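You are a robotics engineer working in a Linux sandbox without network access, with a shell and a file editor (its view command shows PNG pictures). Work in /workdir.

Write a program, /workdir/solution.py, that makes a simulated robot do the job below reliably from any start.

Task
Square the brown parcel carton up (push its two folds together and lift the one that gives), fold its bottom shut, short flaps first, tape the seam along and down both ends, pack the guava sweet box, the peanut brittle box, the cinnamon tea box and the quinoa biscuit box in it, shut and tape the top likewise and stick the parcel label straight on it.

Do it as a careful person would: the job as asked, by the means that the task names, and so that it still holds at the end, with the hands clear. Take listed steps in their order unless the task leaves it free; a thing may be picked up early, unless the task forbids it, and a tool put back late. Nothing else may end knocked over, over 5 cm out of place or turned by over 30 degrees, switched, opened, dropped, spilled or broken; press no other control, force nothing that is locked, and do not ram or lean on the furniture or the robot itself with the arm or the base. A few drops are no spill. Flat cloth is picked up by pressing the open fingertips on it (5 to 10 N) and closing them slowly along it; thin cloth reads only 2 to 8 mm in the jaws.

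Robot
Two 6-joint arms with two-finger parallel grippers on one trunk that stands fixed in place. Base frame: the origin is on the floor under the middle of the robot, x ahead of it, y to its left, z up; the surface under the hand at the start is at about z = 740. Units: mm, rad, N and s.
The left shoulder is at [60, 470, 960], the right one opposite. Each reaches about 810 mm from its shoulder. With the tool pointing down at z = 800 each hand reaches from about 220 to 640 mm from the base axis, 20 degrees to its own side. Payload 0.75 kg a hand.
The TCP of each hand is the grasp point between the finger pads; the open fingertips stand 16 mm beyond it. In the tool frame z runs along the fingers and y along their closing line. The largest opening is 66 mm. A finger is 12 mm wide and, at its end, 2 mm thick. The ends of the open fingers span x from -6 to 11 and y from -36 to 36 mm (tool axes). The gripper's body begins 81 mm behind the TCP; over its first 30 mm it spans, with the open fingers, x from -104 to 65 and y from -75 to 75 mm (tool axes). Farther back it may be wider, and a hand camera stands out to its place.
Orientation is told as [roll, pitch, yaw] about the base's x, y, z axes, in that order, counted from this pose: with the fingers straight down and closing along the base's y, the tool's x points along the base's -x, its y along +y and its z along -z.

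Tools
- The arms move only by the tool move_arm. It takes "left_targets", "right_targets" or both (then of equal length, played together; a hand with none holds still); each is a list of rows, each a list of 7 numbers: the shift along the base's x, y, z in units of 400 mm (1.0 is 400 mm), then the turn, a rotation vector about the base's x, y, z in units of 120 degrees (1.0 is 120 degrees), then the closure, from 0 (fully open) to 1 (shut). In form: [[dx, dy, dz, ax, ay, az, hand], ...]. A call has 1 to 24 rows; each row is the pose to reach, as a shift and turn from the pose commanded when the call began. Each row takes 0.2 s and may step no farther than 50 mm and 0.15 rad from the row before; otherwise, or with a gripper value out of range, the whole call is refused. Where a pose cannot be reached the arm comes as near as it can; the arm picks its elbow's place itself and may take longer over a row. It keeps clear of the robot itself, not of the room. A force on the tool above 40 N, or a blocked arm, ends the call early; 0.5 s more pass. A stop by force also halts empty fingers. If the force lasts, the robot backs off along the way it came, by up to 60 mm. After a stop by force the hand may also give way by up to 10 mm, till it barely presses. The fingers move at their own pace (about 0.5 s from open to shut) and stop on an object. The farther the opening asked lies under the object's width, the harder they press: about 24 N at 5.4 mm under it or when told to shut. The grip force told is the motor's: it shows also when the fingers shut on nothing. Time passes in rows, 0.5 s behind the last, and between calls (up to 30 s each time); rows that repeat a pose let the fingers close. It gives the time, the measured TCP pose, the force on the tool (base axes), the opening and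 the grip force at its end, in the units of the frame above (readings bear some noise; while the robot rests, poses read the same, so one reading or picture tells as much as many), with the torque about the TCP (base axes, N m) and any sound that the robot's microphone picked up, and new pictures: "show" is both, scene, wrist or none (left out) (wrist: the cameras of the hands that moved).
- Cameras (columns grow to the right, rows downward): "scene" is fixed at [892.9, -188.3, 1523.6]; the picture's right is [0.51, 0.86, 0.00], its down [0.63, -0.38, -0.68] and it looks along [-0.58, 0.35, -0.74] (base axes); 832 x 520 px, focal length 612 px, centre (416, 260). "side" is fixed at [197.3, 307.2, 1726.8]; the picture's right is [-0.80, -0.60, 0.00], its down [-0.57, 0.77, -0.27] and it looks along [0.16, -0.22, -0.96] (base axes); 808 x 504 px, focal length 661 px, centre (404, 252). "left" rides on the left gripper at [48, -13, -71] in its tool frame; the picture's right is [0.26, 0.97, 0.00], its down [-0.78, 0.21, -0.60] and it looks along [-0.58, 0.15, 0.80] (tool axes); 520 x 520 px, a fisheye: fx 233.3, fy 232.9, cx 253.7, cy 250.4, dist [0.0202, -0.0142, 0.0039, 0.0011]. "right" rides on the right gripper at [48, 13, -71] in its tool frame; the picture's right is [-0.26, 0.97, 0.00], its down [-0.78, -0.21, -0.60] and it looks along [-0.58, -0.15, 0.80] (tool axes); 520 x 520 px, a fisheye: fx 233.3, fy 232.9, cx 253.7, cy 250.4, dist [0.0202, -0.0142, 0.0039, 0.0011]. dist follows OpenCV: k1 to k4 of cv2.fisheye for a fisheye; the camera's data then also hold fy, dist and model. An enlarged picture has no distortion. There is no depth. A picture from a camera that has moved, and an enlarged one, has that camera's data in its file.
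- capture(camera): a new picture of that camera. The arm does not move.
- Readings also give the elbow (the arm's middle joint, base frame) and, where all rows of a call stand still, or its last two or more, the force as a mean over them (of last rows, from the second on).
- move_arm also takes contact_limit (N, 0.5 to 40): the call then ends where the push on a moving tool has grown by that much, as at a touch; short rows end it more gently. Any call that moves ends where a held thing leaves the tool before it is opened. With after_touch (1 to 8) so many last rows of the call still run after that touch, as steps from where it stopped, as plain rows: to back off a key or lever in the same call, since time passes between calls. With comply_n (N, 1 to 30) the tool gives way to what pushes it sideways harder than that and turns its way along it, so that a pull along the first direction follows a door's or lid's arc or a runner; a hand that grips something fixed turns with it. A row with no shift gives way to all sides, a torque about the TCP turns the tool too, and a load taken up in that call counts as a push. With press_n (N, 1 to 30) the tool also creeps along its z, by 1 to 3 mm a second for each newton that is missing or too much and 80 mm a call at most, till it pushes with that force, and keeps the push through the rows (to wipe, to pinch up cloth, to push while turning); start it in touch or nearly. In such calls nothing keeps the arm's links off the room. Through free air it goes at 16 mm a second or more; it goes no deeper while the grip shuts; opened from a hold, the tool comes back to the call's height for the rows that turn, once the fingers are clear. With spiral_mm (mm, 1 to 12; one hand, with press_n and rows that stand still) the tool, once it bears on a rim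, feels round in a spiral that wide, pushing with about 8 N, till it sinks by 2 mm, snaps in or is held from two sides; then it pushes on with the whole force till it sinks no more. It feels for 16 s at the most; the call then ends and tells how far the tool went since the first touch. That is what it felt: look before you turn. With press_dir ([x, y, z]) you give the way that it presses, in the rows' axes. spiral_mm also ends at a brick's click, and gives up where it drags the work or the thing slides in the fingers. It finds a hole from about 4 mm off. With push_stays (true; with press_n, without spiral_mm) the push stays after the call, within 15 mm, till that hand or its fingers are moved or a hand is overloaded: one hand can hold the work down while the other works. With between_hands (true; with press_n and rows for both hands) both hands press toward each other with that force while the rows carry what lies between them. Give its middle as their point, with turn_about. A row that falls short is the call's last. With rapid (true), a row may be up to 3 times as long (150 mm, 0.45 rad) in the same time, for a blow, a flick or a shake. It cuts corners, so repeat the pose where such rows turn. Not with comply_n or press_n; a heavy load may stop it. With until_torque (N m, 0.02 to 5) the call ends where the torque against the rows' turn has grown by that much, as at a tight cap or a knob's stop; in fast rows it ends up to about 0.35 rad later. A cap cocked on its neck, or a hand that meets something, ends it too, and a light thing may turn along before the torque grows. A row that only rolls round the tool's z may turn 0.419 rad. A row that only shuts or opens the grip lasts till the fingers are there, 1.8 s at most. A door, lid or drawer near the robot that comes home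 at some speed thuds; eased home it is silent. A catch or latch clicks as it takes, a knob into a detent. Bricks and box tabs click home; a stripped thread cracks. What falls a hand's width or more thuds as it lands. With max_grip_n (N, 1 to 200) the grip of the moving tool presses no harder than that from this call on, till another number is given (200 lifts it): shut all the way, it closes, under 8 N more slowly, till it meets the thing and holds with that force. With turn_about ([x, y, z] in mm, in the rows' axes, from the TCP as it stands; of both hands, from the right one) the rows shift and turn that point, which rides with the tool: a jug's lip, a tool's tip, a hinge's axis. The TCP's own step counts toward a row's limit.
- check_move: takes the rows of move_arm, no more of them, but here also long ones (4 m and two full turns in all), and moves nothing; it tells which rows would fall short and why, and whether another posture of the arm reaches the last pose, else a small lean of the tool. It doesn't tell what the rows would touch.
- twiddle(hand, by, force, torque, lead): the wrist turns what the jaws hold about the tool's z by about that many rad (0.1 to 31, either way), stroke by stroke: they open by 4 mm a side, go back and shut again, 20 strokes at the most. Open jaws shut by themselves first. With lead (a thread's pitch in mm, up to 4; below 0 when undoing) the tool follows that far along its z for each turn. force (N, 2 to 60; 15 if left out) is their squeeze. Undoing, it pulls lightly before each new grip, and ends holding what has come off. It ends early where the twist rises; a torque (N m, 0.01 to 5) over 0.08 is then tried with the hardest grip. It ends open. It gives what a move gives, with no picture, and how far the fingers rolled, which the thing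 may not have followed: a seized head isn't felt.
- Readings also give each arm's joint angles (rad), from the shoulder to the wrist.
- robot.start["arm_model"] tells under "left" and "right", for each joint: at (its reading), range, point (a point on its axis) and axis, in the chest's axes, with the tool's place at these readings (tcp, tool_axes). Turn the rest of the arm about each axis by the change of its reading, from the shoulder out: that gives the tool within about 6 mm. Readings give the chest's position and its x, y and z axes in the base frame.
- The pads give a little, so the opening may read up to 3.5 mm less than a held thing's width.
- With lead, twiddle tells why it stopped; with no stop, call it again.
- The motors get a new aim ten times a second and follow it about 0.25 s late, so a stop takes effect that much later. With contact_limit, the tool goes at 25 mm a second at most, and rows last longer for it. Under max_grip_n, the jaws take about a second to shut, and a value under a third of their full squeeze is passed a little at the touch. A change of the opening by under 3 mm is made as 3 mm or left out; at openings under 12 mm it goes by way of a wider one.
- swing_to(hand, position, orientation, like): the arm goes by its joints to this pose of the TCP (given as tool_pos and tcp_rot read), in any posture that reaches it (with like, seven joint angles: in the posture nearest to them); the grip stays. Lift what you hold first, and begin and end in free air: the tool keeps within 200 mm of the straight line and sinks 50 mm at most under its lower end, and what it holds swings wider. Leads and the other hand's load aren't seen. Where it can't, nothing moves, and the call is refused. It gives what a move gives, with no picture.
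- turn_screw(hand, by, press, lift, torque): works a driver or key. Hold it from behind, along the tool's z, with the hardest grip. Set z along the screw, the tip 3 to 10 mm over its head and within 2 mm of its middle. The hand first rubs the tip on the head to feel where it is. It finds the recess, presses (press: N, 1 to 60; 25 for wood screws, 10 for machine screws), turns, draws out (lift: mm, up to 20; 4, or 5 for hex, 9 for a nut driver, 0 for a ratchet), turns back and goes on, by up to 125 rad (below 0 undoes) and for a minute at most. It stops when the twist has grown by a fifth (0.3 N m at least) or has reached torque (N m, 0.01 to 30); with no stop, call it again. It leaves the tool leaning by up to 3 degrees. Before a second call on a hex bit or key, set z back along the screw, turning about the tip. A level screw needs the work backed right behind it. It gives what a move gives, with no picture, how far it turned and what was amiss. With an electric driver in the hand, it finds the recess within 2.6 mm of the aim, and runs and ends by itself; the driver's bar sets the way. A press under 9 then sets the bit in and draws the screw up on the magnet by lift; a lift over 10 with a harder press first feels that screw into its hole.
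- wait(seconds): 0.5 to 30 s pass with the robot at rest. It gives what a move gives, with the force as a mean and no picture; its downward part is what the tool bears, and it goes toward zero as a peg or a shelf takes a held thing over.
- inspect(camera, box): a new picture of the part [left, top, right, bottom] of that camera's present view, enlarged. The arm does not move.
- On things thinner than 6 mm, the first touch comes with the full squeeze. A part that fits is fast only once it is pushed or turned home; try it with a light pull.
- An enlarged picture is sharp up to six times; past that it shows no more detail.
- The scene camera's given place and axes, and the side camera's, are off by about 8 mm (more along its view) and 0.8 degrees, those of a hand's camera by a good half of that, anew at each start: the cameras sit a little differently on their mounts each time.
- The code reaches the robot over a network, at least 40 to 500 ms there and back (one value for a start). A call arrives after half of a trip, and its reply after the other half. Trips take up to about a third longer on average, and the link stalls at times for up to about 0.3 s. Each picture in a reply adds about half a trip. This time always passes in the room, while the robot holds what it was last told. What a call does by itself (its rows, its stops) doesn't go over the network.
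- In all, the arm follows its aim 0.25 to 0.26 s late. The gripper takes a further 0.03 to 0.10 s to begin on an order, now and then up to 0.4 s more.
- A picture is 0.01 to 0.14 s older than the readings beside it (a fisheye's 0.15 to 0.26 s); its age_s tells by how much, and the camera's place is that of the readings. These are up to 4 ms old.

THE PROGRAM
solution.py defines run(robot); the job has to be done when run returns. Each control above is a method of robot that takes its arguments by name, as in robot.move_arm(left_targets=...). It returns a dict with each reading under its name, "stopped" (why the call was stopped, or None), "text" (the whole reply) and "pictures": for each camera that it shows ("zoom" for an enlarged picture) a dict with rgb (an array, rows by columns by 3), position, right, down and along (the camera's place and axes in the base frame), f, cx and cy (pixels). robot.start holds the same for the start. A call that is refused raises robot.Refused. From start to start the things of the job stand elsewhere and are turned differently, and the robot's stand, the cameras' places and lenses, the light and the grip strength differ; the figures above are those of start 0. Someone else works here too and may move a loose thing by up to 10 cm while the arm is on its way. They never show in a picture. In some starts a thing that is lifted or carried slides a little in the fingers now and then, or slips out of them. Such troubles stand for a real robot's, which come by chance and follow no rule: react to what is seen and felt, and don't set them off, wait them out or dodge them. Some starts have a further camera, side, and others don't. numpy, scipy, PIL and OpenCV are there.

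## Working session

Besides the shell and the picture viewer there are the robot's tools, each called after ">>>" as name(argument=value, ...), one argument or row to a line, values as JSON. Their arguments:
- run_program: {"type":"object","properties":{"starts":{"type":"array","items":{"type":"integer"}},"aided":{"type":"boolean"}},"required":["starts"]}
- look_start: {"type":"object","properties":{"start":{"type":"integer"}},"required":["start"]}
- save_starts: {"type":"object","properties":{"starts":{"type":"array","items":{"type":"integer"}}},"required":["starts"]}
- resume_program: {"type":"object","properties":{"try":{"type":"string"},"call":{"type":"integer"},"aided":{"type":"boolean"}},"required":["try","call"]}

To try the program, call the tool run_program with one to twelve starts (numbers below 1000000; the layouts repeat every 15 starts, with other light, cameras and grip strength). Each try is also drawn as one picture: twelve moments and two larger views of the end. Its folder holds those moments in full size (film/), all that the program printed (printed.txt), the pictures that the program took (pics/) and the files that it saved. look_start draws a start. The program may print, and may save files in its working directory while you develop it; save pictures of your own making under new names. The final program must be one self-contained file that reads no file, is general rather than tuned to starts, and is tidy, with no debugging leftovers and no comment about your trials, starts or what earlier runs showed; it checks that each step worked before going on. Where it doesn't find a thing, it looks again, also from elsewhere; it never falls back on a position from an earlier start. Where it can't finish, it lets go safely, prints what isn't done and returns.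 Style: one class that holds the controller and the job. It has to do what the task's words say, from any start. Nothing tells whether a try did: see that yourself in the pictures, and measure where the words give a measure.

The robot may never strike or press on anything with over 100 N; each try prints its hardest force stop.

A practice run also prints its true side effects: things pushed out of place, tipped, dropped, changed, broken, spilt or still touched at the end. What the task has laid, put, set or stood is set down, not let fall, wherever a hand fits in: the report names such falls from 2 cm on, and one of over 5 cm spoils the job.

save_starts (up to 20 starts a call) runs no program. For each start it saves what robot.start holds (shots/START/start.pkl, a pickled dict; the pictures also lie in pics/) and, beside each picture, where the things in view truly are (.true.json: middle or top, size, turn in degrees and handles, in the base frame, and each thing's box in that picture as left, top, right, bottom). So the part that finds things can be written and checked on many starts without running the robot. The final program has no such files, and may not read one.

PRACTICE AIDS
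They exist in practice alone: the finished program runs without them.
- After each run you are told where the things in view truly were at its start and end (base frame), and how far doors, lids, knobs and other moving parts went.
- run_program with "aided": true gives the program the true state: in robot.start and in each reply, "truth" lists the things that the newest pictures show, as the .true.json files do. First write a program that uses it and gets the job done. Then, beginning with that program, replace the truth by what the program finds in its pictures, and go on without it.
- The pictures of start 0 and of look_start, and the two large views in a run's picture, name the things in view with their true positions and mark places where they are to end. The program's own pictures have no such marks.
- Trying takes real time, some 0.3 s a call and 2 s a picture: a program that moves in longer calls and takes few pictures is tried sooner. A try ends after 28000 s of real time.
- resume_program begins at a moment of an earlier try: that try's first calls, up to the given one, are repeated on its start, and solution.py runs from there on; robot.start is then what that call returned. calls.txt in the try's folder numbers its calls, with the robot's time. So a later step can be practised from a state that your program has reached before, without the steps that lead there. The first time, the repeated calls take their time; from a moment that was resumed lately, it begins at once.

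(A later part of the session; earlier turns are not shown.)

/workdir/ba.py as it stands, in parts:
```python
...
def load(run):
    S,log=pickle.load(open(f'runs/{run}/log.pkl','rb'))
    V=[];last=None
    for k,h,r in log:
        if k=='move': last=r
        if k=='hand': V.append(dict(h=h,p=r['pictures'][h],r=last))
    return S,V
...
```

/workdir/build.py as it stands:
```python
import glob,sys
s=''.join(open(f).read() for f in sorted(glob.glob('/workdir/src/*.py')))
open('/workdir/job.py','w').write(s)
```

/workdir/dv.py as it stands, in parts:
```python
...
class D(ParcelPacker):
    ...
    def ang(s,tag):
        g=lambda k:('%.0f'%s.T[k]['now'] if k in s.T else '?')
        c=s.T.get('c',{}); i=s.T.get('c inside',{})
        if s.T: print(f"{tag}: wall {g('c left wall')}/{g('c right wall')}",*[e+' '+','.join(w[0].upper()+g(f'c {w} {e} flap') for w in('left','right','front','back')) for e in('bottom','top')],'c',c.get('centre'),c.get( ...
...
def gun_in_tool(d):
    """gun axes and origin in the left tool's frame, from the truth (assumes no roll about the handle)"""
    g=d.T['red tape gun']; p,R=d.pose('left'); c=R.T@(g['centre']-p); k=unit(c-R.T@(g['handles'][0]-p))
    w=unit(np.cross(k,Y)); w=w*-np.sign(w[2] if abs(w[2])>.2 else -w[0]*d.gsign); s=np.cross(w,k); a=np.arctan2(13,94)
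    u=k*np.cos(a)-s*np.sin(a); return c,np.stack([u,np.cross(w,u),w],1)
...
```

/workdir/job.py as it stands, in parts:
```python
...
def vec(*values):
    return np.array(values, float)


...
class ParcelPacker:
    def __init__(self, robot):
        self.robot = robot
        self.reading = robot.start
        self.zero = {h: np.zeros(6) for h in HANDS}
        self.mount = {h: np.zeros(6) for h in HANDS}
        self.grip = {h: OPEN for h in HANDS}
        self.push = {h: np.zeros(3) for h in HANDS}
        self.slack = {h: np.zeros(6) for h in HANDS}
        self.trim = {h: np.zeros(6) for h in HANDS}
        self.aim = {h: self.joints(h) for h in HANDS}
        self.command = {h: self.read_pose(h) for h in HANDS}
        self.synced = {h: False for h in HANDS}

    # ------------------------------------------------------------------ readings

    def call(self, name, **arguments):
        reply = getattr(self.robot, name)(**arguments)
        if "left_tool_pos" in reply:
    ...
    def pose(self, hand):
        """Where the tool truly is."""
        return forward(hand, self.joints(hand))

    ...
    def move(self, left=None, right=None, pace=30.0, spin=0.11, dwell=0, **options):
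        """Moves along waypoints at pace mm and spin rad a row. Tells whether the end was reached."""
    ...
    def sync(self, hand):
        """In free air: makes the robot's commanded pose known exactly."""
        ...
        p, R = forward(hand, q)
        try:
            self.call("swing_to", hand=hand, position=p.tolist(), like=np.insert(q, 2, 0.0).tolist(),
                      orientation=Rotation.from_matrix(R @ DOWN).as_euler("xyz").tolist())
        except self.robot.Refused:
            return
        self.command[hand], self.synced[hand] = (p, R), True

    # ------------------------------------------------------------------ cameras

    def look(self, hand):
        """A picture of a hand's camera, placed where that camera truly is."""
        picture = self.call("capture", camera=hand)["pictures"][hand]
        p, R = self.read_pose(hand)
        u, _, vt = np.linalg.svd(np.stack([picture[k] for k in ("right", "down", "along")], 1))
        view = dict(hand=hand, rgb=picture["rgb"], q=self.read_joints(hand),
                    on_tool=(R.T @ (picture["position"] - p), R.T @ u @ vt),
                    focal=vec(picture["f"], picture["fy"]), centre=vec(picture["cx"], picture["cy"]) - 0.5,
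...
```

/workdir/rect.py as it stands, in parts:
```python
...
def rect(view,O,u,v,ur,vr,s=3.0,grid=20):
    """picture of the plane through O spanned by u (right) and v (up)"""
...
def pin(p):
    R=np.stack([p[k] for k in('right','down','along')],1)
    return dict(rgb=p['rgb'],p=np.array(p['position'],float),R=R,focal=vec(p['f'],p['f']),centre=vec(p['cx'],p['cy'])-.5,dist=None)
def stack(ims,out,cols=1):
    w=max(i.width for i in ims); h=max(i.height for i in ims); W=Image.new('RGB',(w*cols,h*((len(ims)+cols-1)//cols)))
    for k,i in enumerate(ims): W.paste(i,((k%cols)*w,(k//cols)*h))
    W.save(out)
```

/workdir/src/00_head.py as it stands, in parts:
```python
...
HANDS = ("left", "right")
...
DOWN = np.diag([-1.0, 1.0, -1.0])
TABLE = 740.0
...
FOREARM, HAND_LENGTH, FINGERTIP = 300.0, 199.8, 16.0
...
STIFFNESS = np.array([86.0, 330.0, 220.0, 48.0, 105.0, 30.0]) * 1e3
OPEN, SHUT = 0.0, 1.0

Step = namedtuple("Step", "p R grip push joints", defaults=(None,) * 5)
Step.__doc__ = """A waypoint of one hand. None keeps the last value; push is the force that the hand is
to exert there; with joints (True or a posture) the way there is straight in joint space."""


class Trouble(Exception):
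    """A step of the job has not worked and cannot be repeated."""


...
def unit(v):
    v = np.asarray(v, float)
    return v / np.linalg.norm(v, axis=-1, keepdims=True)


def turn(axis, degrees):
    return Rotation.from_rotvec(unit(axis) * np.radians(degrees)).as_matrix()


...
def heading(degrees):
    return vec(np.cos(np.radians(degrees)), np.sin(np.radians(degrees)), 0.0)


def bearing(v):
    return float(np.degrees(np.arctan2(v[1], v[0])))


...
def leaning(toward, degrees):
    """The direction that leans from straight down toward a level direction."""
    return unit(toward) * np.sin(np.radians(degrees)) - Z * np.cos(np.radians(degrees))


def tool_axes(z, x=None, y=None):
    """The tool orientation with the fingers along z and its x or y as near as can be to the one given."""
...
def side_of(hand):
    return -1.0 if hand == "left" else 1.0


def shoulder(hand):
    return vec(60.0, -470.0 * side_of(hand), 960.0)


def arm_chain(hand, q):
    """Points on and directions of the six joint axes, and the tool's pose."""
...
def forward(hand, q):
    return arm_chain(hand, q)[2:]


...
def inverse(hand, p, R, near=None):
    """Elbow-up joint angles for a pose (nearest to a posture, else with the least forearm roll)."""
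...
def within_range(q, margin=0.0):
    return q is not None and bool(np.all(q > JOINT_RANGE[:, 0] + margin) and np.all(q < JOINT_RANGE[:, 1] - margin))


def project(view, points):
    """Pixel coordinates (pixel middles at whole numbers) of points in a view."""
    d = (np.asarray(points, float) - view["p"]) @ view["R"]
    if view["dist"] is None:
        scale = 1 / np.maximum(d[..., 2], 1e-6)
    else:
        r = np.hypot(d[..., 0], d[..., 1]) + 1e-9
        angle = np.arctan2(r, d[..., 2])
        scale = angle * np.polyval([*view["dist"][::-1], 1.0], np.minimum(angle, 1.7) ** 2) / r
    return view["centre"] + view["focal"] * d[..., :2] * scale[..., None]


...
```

>>> resume_program(
  try="018_start11",
  call=68,
  aided=true,
)

```text
start 11: the program crashed; ended at 94 s after 8 calls; force stops 0; side effects: none; picture: runs/020_start11/film.png
truly, at the start (base frame, mm): brown parcel carton middle [372.0, 294.0, 742.0], turned -88.0 degrees; guava sweet box middle [328.0, -54.0, 768.0], turned -89.0 degrees; brown parcel carton inside top [328.0, 292.0, 818.0], turned -88.0 degrees; peanut brittle box middle [331.0, -166.0, 766.0], turned -89.0 degrees; cinnamon tea box middle [414.0, -52.0, 769.0], turned -89.0 degrees; quinoa biscuit box middle [417.0, -164.0, 767.0], turned -89.0 degrees; parcel label middle [533.0, -31.0, 815.0], turned -110.0 degrees; brown parcel carton left top flap middle [456.0, 332.0, 748.0], turned to 0.0 degrees (shut 90.0, open 0.0); brown parcel carton left wall middle [371.0, 329.0, 748.0], turned to 2.0 degrees (shut 90.0, open 0.0); brown parcel carton front top flap middle [461.0, 297.0, 742.0], turned to 0.0 degrees (shut 90.0, open 0.0); goods board middle [373.0, -109.0, 744.0], turned -89.0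 degrees; brown parcel carton left bottom flap middle [286.0, 326.0, 748.0], turned to 0.0 degrees (shut 90.0, open 0.0); brown parcel carton back bottom flap middle [289.0, 141.0, 751.0], turned to 0.0 degrees (shut 90.0, open 0.0); brown parcel carton front bottom flap middle [283.0, 291.0, 742.0], turned to 0.0 degrees (shut 90.0, open 0.0); brown parcel carton back wall middle [378.0, 144.0, 751.0], turned to 178.0 degrees (shut 90.0, open 0.0); brown parcel carton back top flap middle [466.0, 147.0, 751.0], turned to 0.0 degrees (shut 90.0, open 0.0)
truly, at the end (base frame, mm): brown parcel carton middle [374.0, 295.0, 742.0], turned -83.0 degrees; guava sweet box middle [328.0, -54.0, 768.0], turned -89.0 degrees; brown parcel carton inside top [329.0, 290.0, 818.0], turned -83.0 degrees; peanut brittle box middle [331.0, -166.0, 766.0], turned -89.0 degrees; cinnamon tea box middle [414.0, -52.0, 769.0], turned -89.0 degrees; quinoa biscuit box middle [417.0, -164.0, 767.0], turned -89.0 degrees; parcel label middle [533.0, -31.0, 815.0], turned -110.0 degrees; brown parcel carton back bottom flap middle [295.0, 205.0, 872.0], turned to 0.0 degrees (shut 90.0, open 0.0); brown parcel carton back wall middle [383.0, 215.0, 872.0], turned to 122.4 degrees (shut 90.0, open 0.0); brown parcel carton right bottom flap middle [307.0, 134.0, 806.0], turned to -0.0 degrees (shut 90.0, open 0.0); brown parcel carton left bottom flap middle [281.0, 356.0, 808.0], turned to 0.0 degrees (shut 90.0, open 0.0); brown parcel carton front bottom flap middle [285.0, 285.0, 742.0], turned to 0.0 degrees (shut 90.0, open 0.0); brown parcel carton right wall middle [391.0, 144.0, 806.0], turned to 57.6 degrees (shut 90.0, open 0.0); brown parcel carton left wall middle [365.0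, 366.0, 808.0], turned to 57.6 degrees (shut 90.0, open 0.0); brown parcel carton back top flap middle [471.0, 226.0, 872.0], turned to 0.0 degrees (shut 90.0, open 0.0); goods board middle [373.0, -109.0, 744.0], turned -89.0 degrees
truly, parts that move: brown parcel carton left top flap turns from 90 (shut) to 0 (open) degrees: 0 at the start, 0 to 0 on the way, 0 at the end; brown parcel carton left wall turns from 90 (shut) to 0 (open) degrees: 2 at the start, 2 to 84.2 on the way, 57.6 at the end; brown parcel carton front top flap turns from 90 (shut) to 0 (open) degrees: 0 at the start, 0 to 0 on the way, 0 at the end; brown parcel carton left bottom flap turns from 90 (shut) to 0 (open) degrees: 0 at the start, 0 to 0 on the way, 0 at the end; brown parcel carton back bottom flap turns from 90 (shut) to 0 (open) degrees: 0 at the start, 0 to 0 on the way, 0 at the end; brown parcel carton front bottom flap turns from 90 (shut) to 0 (open) degrees: 0 at the start, 0 to 0 on the way, 0 at the end; brown parcel carton back wall turns from 90 (shut) to 0 (open) degrees: 178 at the start, 95.8 to 178 on the way, 122.4 at the end; brown parcel carton back top flap turns from 90 (shut) to 0 (open) degrees: 0 at the start, 0 to 0 on the way, 0 at the end
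   frame [379.8 288.8 818.5] a 94.1 h [99.7  7.2 -0.1] wall 84.2 n 9 res 1.3
[ 1.4  0.5  2.3 -1.3  1.6  1.3]
  !! 74 ["left hand out of reach, approached as far as the arm can: row 7 (row 7: the arm would meet the robot's body; short by 5.0 mm and 0.0 rad)"]
pinch #75 t=93/15 |l [221.8 234.4 912. ] e=[ 0.2 -1.  -0.6] er=[-1.   0.1 -0.2] F=[-0.6 -0.6 -2.6] w=0.0 |r [ 301.3 -150.3 1002.8] e=[ 1.3 -0.3  2.8] er=[ 0.1 -0.3 -0.1] F=[ 2.6  2.5 -0.8] w=0.0
pinch: wall 58/58 bottom L0,R-0,F0,B0 top L0,R-0,F0,B0 c [374.0, 295.0, 742.0] -83.0 0 in [329.0, 290.0, 818.0] -83.0
Traceback (most recent call last):
  File "solution.py", line 20, in run
    d.move([carry(O+25*Z,F)]+[carry(O*(1-f)+goal*f+Z*(25+75*np.sin(np.pi*f)**.7),from_rotvec(w*f)@F) for f in(.15,.3,.5,.7,.85,1)],pace=20,dwell=3)
    ~~~~~~^^^^^^^^^^^^^^^^^^^^^^^^^^^^^^^^^^^^^^^^^^^^^^^^^^^^^^^^^^^^^^^^^^^^^^^^^^^^^^^^^^^^^^^^^^^^^^^^^^^^^^^^^^^^^^^^^^^^^^^^^^^^^^^^^^^^^^^^^
  File "/workdir/job.py", line 285, in move
    rows = self.plan(paths, pace, spin)
  File "/workdir/job.py", line 264, in plan
    raise Trouble(f"the {h} hand cannot reach {np.round(step.p if step.p is not None else 0)}")
job.Trouble: the left hand cannot reach [ 524.  208. 1053.]
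```

```bash
cd /workdir; python3 - <<'E'
from rect import *
import pickle
ims=[]
for s,c in ((0,'scene'),(0,'side'),(11,'scene'),(11,'side')):
    st=pickle.load(open(f'shots/{s}/start.pkl','rb')); v=pin(st['pictures'][c])
    ims.append(rect(v,vec(0,0,833),-Y,X,(-750,750),(-400,400),0.55,100))
stack(ims,'v/a.png',2)
print([k for k in st.keys()])
E
```

```text
['stopped', 'text', 'clock', 'left_tool_pos', 'left_tcp_rot', 'left_wrist_force', 'left_wrist_torque', 'left_grip_width', 'left_grasp_force', 'left_joint angles', 'left_elbow', 'right_tool_pos', 'right_tcp_rot', 'right_wrist_force', 'right_wrist_torque', 'right_grip_width', 'right_grasp_force', 'right_joint angles', 'right_elbow', 'chest position', 'chest axes', 'pictures', 'arm_model']
```

View /workdir/v/a.png

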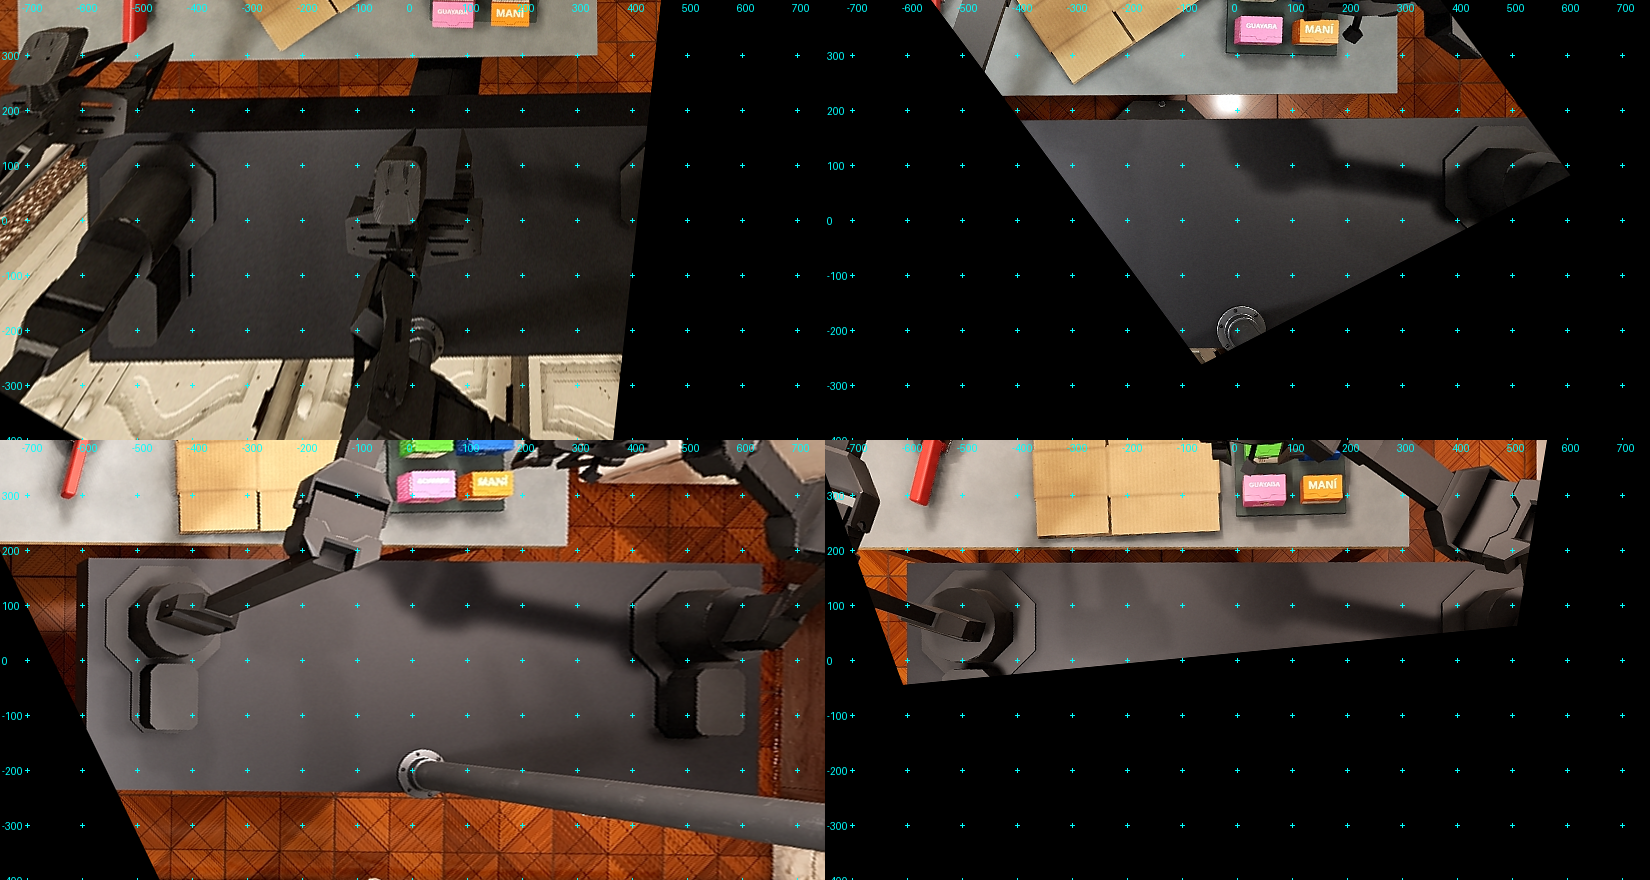

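View /workdir/runs/020_start11/film.png

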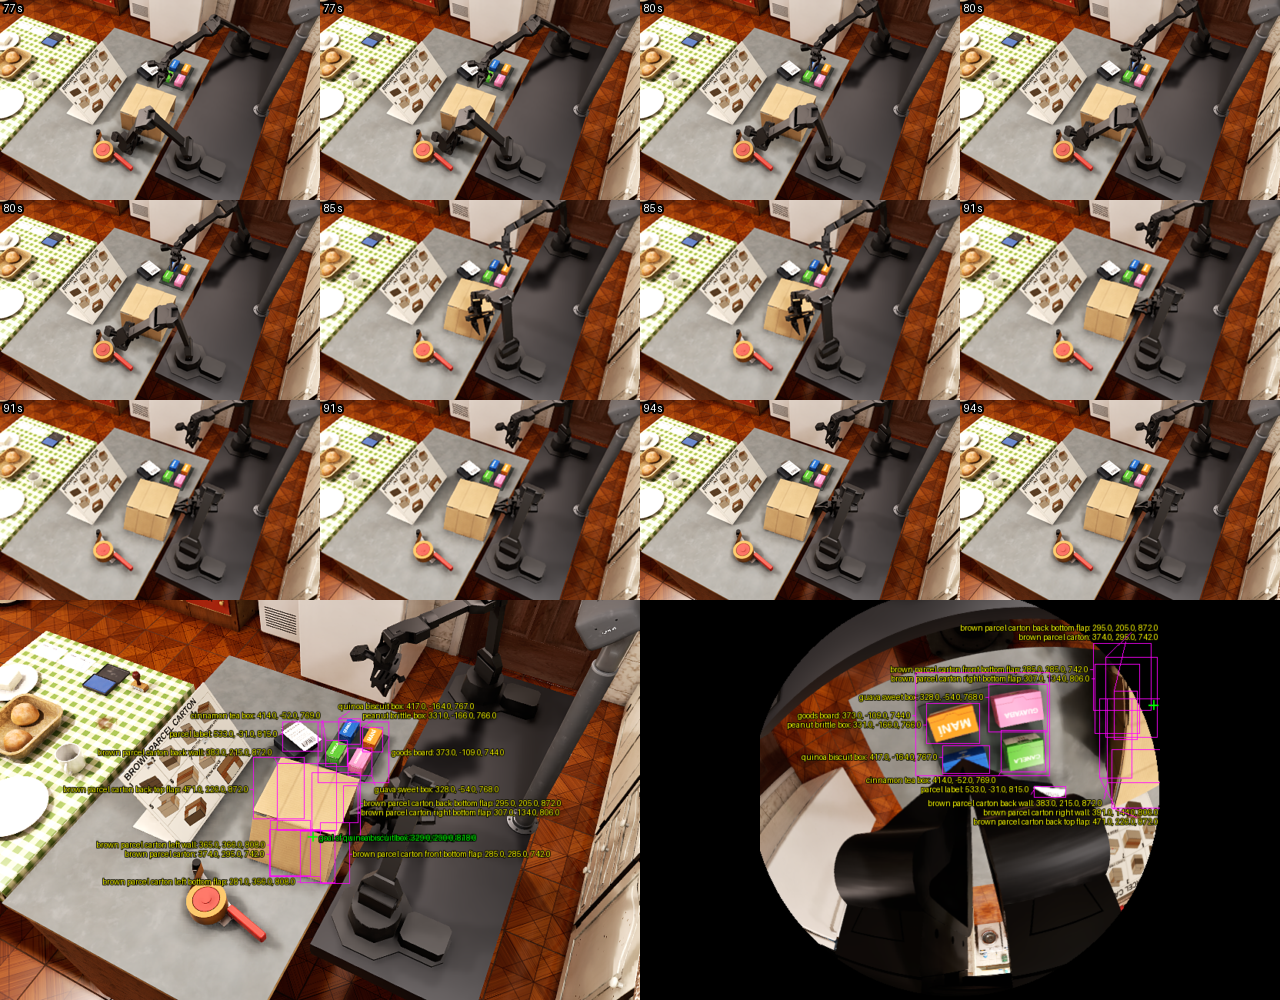

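```bash
cd /workdir
python3 - <<'E'
s=open('src/00_head.py').read()
s=s.replace('''OPEN, SHUT = 0.0, 1.0
''','''OPEN, SHUT = 0.0, 1.0
TIP = np.array([3.0, 0.0, FINGERTIP])
# Balls that enclose a finger (beside its pad) and the rest of the hand: x, y, z in the tool frame, radius.
FINGER_BALLS = np.array([[3, 1, 12, 4], [2, 7, -8, 10], [1, 14, -33, 16], [0, 18, -56, 22]], float)
HAND_BALLS = np.array([[0, y, -86, 18] for y in (-54, -27, 0, 27, 54)]
                      + [[0, 0, -115, 38], [0, 0, -155, 34], [0, 0, -200, 34], [50, 0, -75, 18],
                         [-45, 0, -125, 20], [-82, 0, -125, 32]], float)
''')
s=s.replace('''

class Trouble''','''
Box = namedtuple("Box", "centre axes half")


class Trouble''')
s=s.replace('''def project(view''','''def reaching(point, R, spot=TIP, **more):
    """The waypoint that brings a spot of the tool frame, the fingertips unless told, to a point."""
    return Step(point - R @ spot, R, **more)


def level_box(centre, yaw, size):
    return Box(np.asarray(centre, float), turn(Z, yaw), np.asarray(size, float) / 2)


def box_distance(box, points):
    d = np.abs((points - box.centre) @ box.axes) - box.half
    return np.linalg.norm(np.maximum(d, 0), axis=-1) + np.minimum(d.max(-1), 0)


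def project(view''')
open('src/00_head.py','w').write(s)
s=open('src/10_control.py').read()
s=s.replace('''        self.synced = {h: False for h in HANDS}
''','''        self.synced = {h: False for h in HANDS}
        self.load = {h: np.zeros((0, 4)) for h in HANDS}
        self.things = {"table": level_box((800, 0, TABLE - 200), 0, (1200, 3000, 400)),
                       "stand": level_box((-30, 0, 733), 0, (420, 1200, 200)),
                       "background": level_box((925, 250, 900), 0, (600, 500, 450))}
''')
s=s.replace('''    # ------------------------------------------------------------------ cameras
''','''    # ------------------------------------------------------------------ clearance

    def balls(self, hand, q, grip, fingers=True):
        """Balls (x, y, z, radius) that enclose an arm and what it holds."""
        points, _, p, R = arm_chain(hand, q)
        finger = FINGER_BALLS[0 if fingers else 2:] + vec(0, 33 * (1 - grip), 0, 0)
        tool = np.vstack([finger, finger * vec(1, -1, 1, 1), HAND_BALLS, self.load[hand]])
        links = [[*(a + (b - a) * f), 34] for a, b in (points[1:3], points[2:4]) for f in (0.4, 0.6, 0.8, 1.0)]
        return np.vstack([np.c_[p + tool[:, :3] @ R.T, tool[:, 3]], links])

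    def clearance(self, hand, q, grip=None, skip=(), fingers=True):
        """How near an arm in a posture comes to the other arm or a known thing, and to which."""
        mine = self.balls(hand, q, self.grip[hand] if grip is None else grip, fingers)
        gaps = {name: (box_distance(box, mine[:, :3]) - mine[:, 3]).min()
                for name, box in self.things.items() if name not in skip}
        other = HANDS[hand == "left"]
        if other not in skip:
            its = self.balls(other, self.aim[other], self.grip[other])
            gaps[other] = (np.linalg.norm(mine[:, None, :3] - its[:, :3], axis=2) - mine[:, 3:] - its[:, 3]).min()
        return min((gap, name) for name, gap in gaps.items())

    def route(self, hand, step, skip=()):
        """Waypoints of a short way through free air to a pose."""
        start = self.aim[hand]
        goal = inverse(hand, step.p, step.R)
        if not within_range(goal):
            raise Trouble(f"the {hand} hand cannot reach {np.round(step.p)}")
        grip = min(self.grip[hand], self.grip[hand] if step.grip is None else step.grip)

        def raised(q):
            p, R = forward(hand, q)
            inward = unit((shoulder(hand) - p) * vec(1, 1, 0))
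            found = (inverse(hand, p + up * Z + back * inward, R, q)
                     for up, back in ((50, 0), (110, 0), (180, 0), (260, 0), (110, 70), (200, 120)))
            return [q] + [v for v in found if within_range(v)]

        known = {}

        def room(a, b):
            key = a.tobytes() + b.tobytes()
            if key not in known:
                count = 2 + int(np.abs(b - a).max() / 0.06)
                known[key] = min(self.clearance(hand, a + (b - a) * f, grip, skip)[0] for f in np.linspace(0, 1, count))
            return known[key]

        wanted = min(25.0, room(start, start) - 1, room(goal, goal) - 1)
        home = inverse(hand, vec(300, -400 * side_of(hand), 1150), DOWN)
        ways = [[start, a, *via, b, goal] for a in raised(start) for b in raised(goal) for via in ([], [home])]
        ways.sort(key=lambda way: sum(np.abs(b - a)[:5].max() for a, b in zip(way, way[1:])))
        for way in ways:
            if all(room(a, b) >= (wanted if i in (0, len(way) - 2) or a is start or b is goal else 20)
                   for i, (a, b) in enumerate(zip(way, way[1:]))):
                return [Step(grip=step.grip, joints=b) for a, b in zip(way, way[1:]) if b is not a]
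        raise Trouble(f"the {hand} hand finds no free way to {np.round(step.p)}")

    def travel(self, hand, step, skip=(), **options):
        """Goes through free air to a pose."""
        self.sync(hand)
        return self.move(**{hand: self.route(hand, step, skip)}, **options)

    # ------------------------------------------------------------------ cameras
''')
open('src/10_control.py','w').write(s)
E
python3 build.py
cat > lay.py <<'E'
import json,glob,pickle
from job import *
np.set_printoptions(precision=1,suppress=True,linewidth=220)
GOODS=('guava sweet box','peanut brittle box','cinnamon tea box','quinoa biscuit box')
def truth(s):
    T={}
    for f in glob.glob(f'/workdir/shots/{s}/pics/*.true.json'):
        for t in json.load(open(f))['things']: T[t['name'].replace('brown parcel carton','c').strip()]=t
    return T
def flat(T):
    i=T['c inside']; e=heading(i['yaw']); c=vec(*i['top'])+44.5*np.cross(Z,e); c[2]=742
    return c-110*e,e
class Fake:
    def __init__(s,k): s.start=pickle.load(open(f'/workdir/shots/{k}/start.pkl','rb'))
def things(T):
    o={}
    for n in GOODS+('goods board','red tape gun','label feeder'):
        if n in T: o[n]=level_box(T[n]['centre'],T[n]['yaw'],T[n]['size'])
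    L=T['parcel label']; o['label']=level_box((*L['centre'][:2],778),L['yaw'],(76,114,76))
    o['label feeder']=level_box(vec(*L['centre'][:2],777)+25*heading(L['yaw']+90),L['yaw'],(110,118,75))
    return o
E
python3 - <<'E'
from lay import *
for s in range(15):
    T=truth(s); A,e=flat(T); d=ParcelPacker(Fake(s)); d.things.update(things(T)); del d.things['background']
    C=A+370*e; C[2]=751; n=np.cross(Z,e); rad=unit((C-shoulder('right'))*vec(1,1,0)); best=[]
    for lean in range(20,46,5):
        for f in (0,.5,1):
            R=tool_axes(leaning(-e*(1-f)+rad*f,lean),x=-n); st=reaching(C+10*e,R); q=inverse('right',st.p,R)
            if within_range(q,0.03) and q[2]>.45: best.append((round(d.clearance('right',q,1,skip=('table','left'))[0]),lean,f,d.clearance('right',q,1,skip=('table','left'))[1][:8]))
    R=tool_axes(leaning(e,45),x=-n); q=inverse('left',reaching(A-12*e+Z,R).p,R)
    print(s,'A',A[:2],'C',C[:2],'yaw %d'%bearing(e),sorted(best)[-1:], 'left',within_range(q), d.clearance('left',q,1,skip=('table','right')) if q is not None else '', 'red tape gun' in T)
E
```

```text
0 A [349.4 374.1] C [556.3  67.3] yaw -56 [(-37, 45, 1, 'label fe')] left True (np.float64(16.394184632240197), 'red tape gun') True
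1 A [452.4 466.2] C [446.   96.3] yaw -91 [(8, 25, 1, 'cinnamon')] left True (np.float64(163.4207276065888), 'stand') False
2 A [394.1 416.6] C [368.3  47.5] yaw -94 [(2, 20, 1, 'guava sw')] left True (np.float64(154.50497975220196), 'stand') False
3 A [517.4 355.3] C [440.5  -6.6] yaw -102 [(27, 20, 1, 'guava sw')] left True (np.float64(147.5528784791925), 'stand') False
4 A [521.9 427.5] C [401.4  77.7] yaw -109 [(4, 20, 1, 'guava sw')] left True (np.float64(-1.4659034359130914), 'red tape gun') True
5 A [398.4 489.2] C [506.6 135.4] yaw -73 [] left True (np.float64(133.12673076559548), 'stand') False
6 A [310.5 412.2] C [501.1  95.1] yaw -59 [(-4, 40, 1, 'label fe')] left True (np.float64(12.70205614730331), 'red tape gun') True
7 A [307.3 352.1] C [535.1  60.5] yaw -52 [(-11, 40, 1, 'label')] left True (np.float64(22.990832713345014), 'stand') False
8 A [577.5 364. ] C [392.5  43.6] yaw -119 [(42, 20, 1, 'goods bo')] left False  False
9 A [457.7 368.8] C [483.5  -0.3] yaw -86 [(3, 20, 1, 'peanut b')] left True (np.float64(169.71665777028556), 'stand') False
10 A [554.8 412.7] C [516.1  44.8] yaw -96 [(-2, 25, 1, 'cinnamon')] left True (np.float64(138.3314947512995), 'stand') False
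11 A [368.6 403.5] C [381.5  33.7] yaw -88 [(3, 25, 1, 'cinnamon')] left True (np.float64(120.99811629391854), 'stand') False
12 A [541.6 425.8] C [496.5  58.5] yaw -97 [(12, 25, 1, 'peanut b')] left True (np.float64(140.85503359419477), 'stand') False
13 A [529.8 328.9] C [373.4  -6.4] yaw -115 [(60, 20, 1, 'quinoa b')] left True (np.float64(132.12894221220154), 'stand') False
14 A [423.6 373.5] C [436.5   3.7] yaw -88 [(0, 20, 1, 'peanut b')] left True (np.float64(173.84883024054352), 'stand') False
```

```bash
cd /workdir; cat > t1.py <<'E'
from lay import *
import glob
G={0:(452,592,-2),4:(501,618,3),6:(465,584,3),11:(458,601,-14)}
def best(d,hand,P,inward,leans,fs):
    n=np.cross(Z,inward)*side_of(hand); rad=unit((P-shoulder(hand))*vec(1,1,0)); b=(-99,)
    for lean in leans:
        for f in fs:
            w=turn(Z,f)@inward
            R=tool_axes(leaning(w,lean),x=n); st=reaching(P-10*inward,R); q=inverse(hand,st.p,R)
            if within_range(q,0.03) and q[2]>.45: b=max(b,(round(d.clearance(hand,q,1,skip=('table','left','right'))[0]),-abs(f),lean,f))
    return b
for s in range(15):
    T=truth(s); A,e=flat(T); d=ParcelPacker(Fake(s)); d.things.update(things(T)); del d.things['background']; n=np.cross(Z,e)
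    gx,gy,gyaw=G.get(s,(470,590,0)); u=heading(gyaw); v=np.cross(Z,u); g=vec(gx,gy,769); d.things.pop('red tape gun',0)
    d.things['handle']=level_box(g-91*u-13*v,gyaw,(124,24,32)); d.things['roll']=level_box(g+30*u+14*v,gyaw,(108,108,56)); d.things['roller']=level_box(g+110*u-30*v,gyaw,(76,56,56))
    xmin=min((A+k*e+j*n)[0] for k in(0,370) for j in(-126,126)); res=[]
    for dx in range(-120,21,20):
        for dy in range(-40,101,20):
            a=A+vec(dx,dy,1); C=a+370*e+8*Z
            if min((a+k*e+j*n)[0] for k in(0,220) for j in(-50,50))<xmin-5 or min((a+k*e+j*n)[0] for k in(0,370) for j in(-126,126))<195: continue
            out=np.array([a+k*e+j*n for k in np.linspace(0,370,12) for j in np.linspace(-126,126,9)])+3*Z
            gap=min(box_distance(b,out).min() for k,b in d.things.items() if k not in('table',))
            if gap<8: continue
            r=best(d,'right',C,-e,(20,25,30,35),(0,-15,-30,-45)); l=best(d,'left',a,e,(30,35,45),(0,20,40,-20))
            res.append((min(r[0],l[0],12)-np.hypot(dx,dy)/30,dx,dy,r,l))
    print(s,'xmin %d'%xmin,'yaw %d'%bearing(e),max(res))
E
python3 t1.py
```

```text
0 xmin 244 yaw -56 (np.float64(-99.66666666666667), 0, 20, (-99,), (73, -20, 30, 20))
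1 xmin 319 yaw -91 (np.float64(7.0), 0, 0, (12, -45, 25, -45), (7, -40, 30, 40))
2 xmin 242 yaw -94 (np.float64(11.333333333333334), 0, 20, (19, -45, 20, -45), (20, -40, 30, 40))
3 xmin 317 yaw -102 (np.float64(12.0), 0, 0, (33, -45, 20, -45), (64, -40, 30, 40))
4 xmin 282 yaw -109 (np.float64(11.333333333333334), 0, 20, (25, -45, 20, -45), (13, -40, 30, 40))
5 xmin 277 yaw -73 (np.float64(9.891814893221081), -60, -20, (18, -45, 30, -45), (29, -40, 45, 40))
6 xmin 202 yaw -59 (np.float64(-23.333333333333332), 0, -40, (-22, -45, 35, -45), (57, -20, 30, -20))
7 xmin 208 yaw -52 (np.float64(-99.0), 0, 0, (-99,), (50, -20, 30, -20))
8 xmin 283 yaw -119 (np.float64(12.0), 0, 0, (49, -45, 35, -45), (60, 0, 30, 0))
9 xmin 332 yaw -86 (np.float64(11.333333333333334), 0, 20, (18, -45, 20, -45), (53, -40, 30, 40))
10 xmin 390 yaw -96 (np.float64(6.666666666666667), -40, 0, (8, -45, 20, -45), (20, -40, 30, 40))
11 xmin 242 yaw -88 (np.float64(11.333333333333334), 0, 20, (17, -45, 20, -45), (68, -40, 30, 40))
12 xmin 371 yaw -97 (np.float64(10.50928801500014), -40, -20, (12, -45, 20, -45), (27, -40, 30, 40))
13 xmin 259 yaw -115 (np.float64(12.0), 0, 0, (79, -45, 20, -45), (99, -20, 30, -20))
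14 xmin 297 yaw -88 (np.float64(11.333333333333334), 0, 20, (18, -45, 20, -45), (60, -40, 30, 40))
```

```bash
cd /workdir && ls && cat src/00_head.py
```

```text
__pycache__
ba.py
build.py
cal.pkl
dev.py
dv.py
fitK.py
fitk.py
fitk2.py
fitm.py
getcal.py
job.py
kin.py
lay.py
mont.py
pics
rect.py
runs
shots
solution.py
src
start0
t1.py
topmap.py
v
"""Square, tape, pack, close and label a parcel carton with two arms.

Lengths are mm, forces N and angles rad unless a name or a docstring says degrees.
A pose is a pair (position, rotation matrix) in the base frame.
"""
from collections import namedtuple

import cv2
import numpy as np
from scipy import ndimage
from scipy.optimize import least_squares
from scipy.spatial.transform import Rotation

HANDS = ("left", "right")
X, Y, Z = np.eye(3)
DOWN = np.diag([-1.0, 1.0, -1.0])
TABLE = 740.0

# Arm: link lengths, joint ranges and the stiffness of the joint servos (N mm / rad).
UPPER_ARM = np.array([59.55, 0.0, 300.0])
FOREARM, HAND_LENGTH, FINGERTIP = 300.0, 199.8, 16.0
JOINT_RANGE = np.array([[-3.05, 3.05], [-1.81, 1.22], [0.04, 3.10],
                        [-3.05, 3.05], [-1.83, 2.19], [-3.05, 3.05]])
STIFFNESS = np.array([86.0, 330.0, 220.0, 48.0, 105.0, 30.0]) * 1e3
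OPEN, SHUT = 0.0, 1.0
TIP = np.array([3.0, 0.0, FINGERTIP])
# Balls that enclose a finger (beside its pad) and the rest of the hand: x, y, z in the tool frame, radius.
FINGER_BALLS = np.array([[3, 1, 12, 4], [2, 7, -8, 10], [1, 14, -33, 16], [0, 18, -56, 22]], float)
HAND_BALLS = np.array([[0, y, -86, 18] for y in (-54, -27, 0, 27, 54)]
                      + [[0, 0, -115, 38], [0, 0, -155, 34], [0, 0, -200, 34], [50, 0, -75, 18],
                         [-45, 0, -125, 20], [-82, 0, -125, 32]], float)

Step = namedtuple("Step", "p R grip push joints", defaults=(None,) * 5)
Step.__doc__ = """A waypoint of one hand. None keeps the last value; push is the force that the hand is
to exert there; with joints (True or a posture) the way there is straight in joint space."""

Box = namedtuple("Box", "centre axes half")


class Trouble(Exception):
    """A step of the job has not worked and cannot be repeated."""


def vec(*values):
    return np.array(values, float)


def unit(v):
    v = np.asarray(v, float)
    return v / np.linalg.norm(v, axis=-1, keepdims=True)


def turn(axis, degrees):
    return Rotation.from_rotvec(unit(axis) * np.radians(degrees)).as_matrix()


def rotvec(R):
    return Rotation.from_matrix(R).as_rotvec()


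def from_rotvec(v):
    return Rotation.from_rotvec(v).as_matrix()


def heading(degrees):
    return vec(np.cos(np.radians(degrees)), np.sin(np.radians(degrees)), 0.0)


def bearing(v):
    return float(np.degrees(np.arctan2(v[1], v[0])))


def wrap(degrees, period=360.0):
    return (degrees + period / 2) % period - period / 2


def leaning(toward, degrees):
    """The direction that leans from straight down toward a level direction."""
    return unit(toward) * np.sin(np.radians(degrees)) - Z * np.cos(np.radians(degrees))


def tool_axes(z, x=None, y=None):
    """The tool orientation with the fingers along z and its x or y as near as can be to the one given."""
    z = unit(z)
    if x is not None:
        x = unit(x - z * (z @ x))
        return np.stack([x, np.cross(z, x), z], 1)
    y = unit(y - z * (z @ y))
    return np.stack([np.cross(y, z), y, z], 1)


def about(axis, angle):
    c, s = np.cos(angle), np.sin(angle)
    R = np.eye(3)
    i, j = (axis + 1) % 3, (axis + 2) % 3
    R[i, i], R[i, j], R[j, i], R[j, j] = c, -s, s, c
    return R


def side_of(hand):
    return -1.0 if hand == "left" else 1.0


def shoulder(hand):
    return vec(60.0, -470.0 * side_of(hand), 960.0)


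def arm_chain(hand, q):
    """Points on and directions of the six joint axes, and the tool's pose."""
    s = side_of(hand)
    waist = about(2, s * q[0])
    elbow = shoulder(hand) + waist @ about(1, q[1]) @ UPPER_ARM
    fore = waist @ about(1, q[1] + q[2] - np.pi / 2)
    wrist = elbow + FOREARM * fore[:, 0]
    rolled = fore @ about(0, s * q[3])
    last = rolled @ about(1, q[4]) @ about(0, s * q[5])
    points = np.array([shoulder(hand), shoulder(hand), elbow, wrist, wrist, wrist])
    axes = np.array([s * Z, waist[:, 1], waist[:, 1], s * fore[:, 0], rolled[:, 1], s * last[:, 0]])
    return points, axes, wrist + HAND_LENGTH * last[:, 0], last @ about(1, np.pi / 2)


def forward(hand, q):
    return arm_chain(hand, q)[2:]


def jacobian(hand, q):
    points, axes, p, _ = arm_chain(hand, q)
    return np.vstack([np.cross(axes, p - points).T, axes.T])


def inverse(hand, p, R, near=None):
    """Elbow-up joint angles for a pose (nearest to a posture, else with the least forearm roll)."""
    s = side_of(hand)
    w = p - HAND_LENGTH * R[:, 2] - shoulder(hand)
    upper, reach = np.linalg.norm(UPPER_ARM), np.linalg.norm(w)
    if not 60 < reach < upper + FOREARM - 0.2:
        return None
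    offset = np.arctan2(UPPER_ARM[0], UPPER_ARM[2])
    waist = np.arctan2(w[1], w[0])
    lift = (np.arctan2(np.hypot(w[0], w[1]), w[2]) - offset
            - np.arccos((upper ** 2 + reach ** 2 - FOREARM ** 2) / (2 * upper * reach)))
    bend = np.pi + offset - np.arccos((upper ** 2 + FOREARM ** 2 - reach ** 2) / (2 * upper * FOREARM))
    M = (about(2, waist) @ about(1, lift + bend - np.pi / 2)).T @ R @ about(1, -np.pi / 2)
    postures = []
    for f in (1, -1):
        q = vec(s * waist, lift, bend, s * np.arctan2(f * M[1, 0], -f * M[2, 0]),
                f * np.arccos(np.clip(M[0, 0], -1, 1)), s * np.arctan2(f * M[0, 1], f * M[0, 2]))
        if near is not None:
            q[[3, 5]] += 2 * np.pi * np.round((near - q)[[3, 5]] / (2 * np.pi))
        postures.append(q)
    return min(postures, key=lambda q: abs(q[3]) if near is None else np.abs(q - near).sum())


def within_range(q, margin=0.0):
    return q is not None and bool(np.all(q > JOINT_RANGE[:, 0] + margin) and np.all(q < JOINT_RANGE[:, 1] - margin))


def reaching(point, R, spot=TIP, **more):
    """The waypoint that brings a spot of the tool frame, the fingertips unless told, to a point."""
    return Step(point - R @ spot, R, **more)


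def level_box(centre, yaw, size):
    return Box(np.asarray(centre, float), turn(Z, yaw), np.asarray(size, float) / 2)


def box_distance(box, points):
    d = np.abs((points - box.centre) @ box.axes) - box.half
    return np.linalg.norm(np.maximum(d, 0), axis=-1) + np.minimum(d.max(-1), 0)


def project(view, points):
    """Pixel coordinates (pixel middles at whole numbers) of points in a view."""
    d = (np.asarray(points, float) - view["p"]) @ view["R"]
    if view["dist"] is None:
        scale = 1 / np.maximum(d[..., 2], 1e-6)
    else:
        r = np.hypot(d[..., 0], d[..., 1]) + 1e-9
        angle = np.arctan2(r, d[..., 2])
        scale = angle * np.polyval([*view["dist"][::-1], 1.0], np.minimum(angle, 1.7) ** 2) / r
    return view["centre"] + view["focal"] * d[..., :2] * scale[..., None]


def camera_rays(view, pixels):
    """Unit rays through pixels, in the camera's own axes."""
    m = (np.asarray(pixels, float) - view["centre"]) / view["focal"]
    if view["dist"] is None:
        return unit(np.concatenate([m, np.ones_like(m[..., :1])], -1))
    r = np.linalg.norm(m, axis=-1, keepdims=True) + 1e-9
    angle = r
    for _ in range(8):
        angle = r / np.polyval([*view["dist"][::-1], 1.0], angle ** 2)
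    return np.concatenate([np.sin(angle) * m / r, np.cos(angle)], -1)
```

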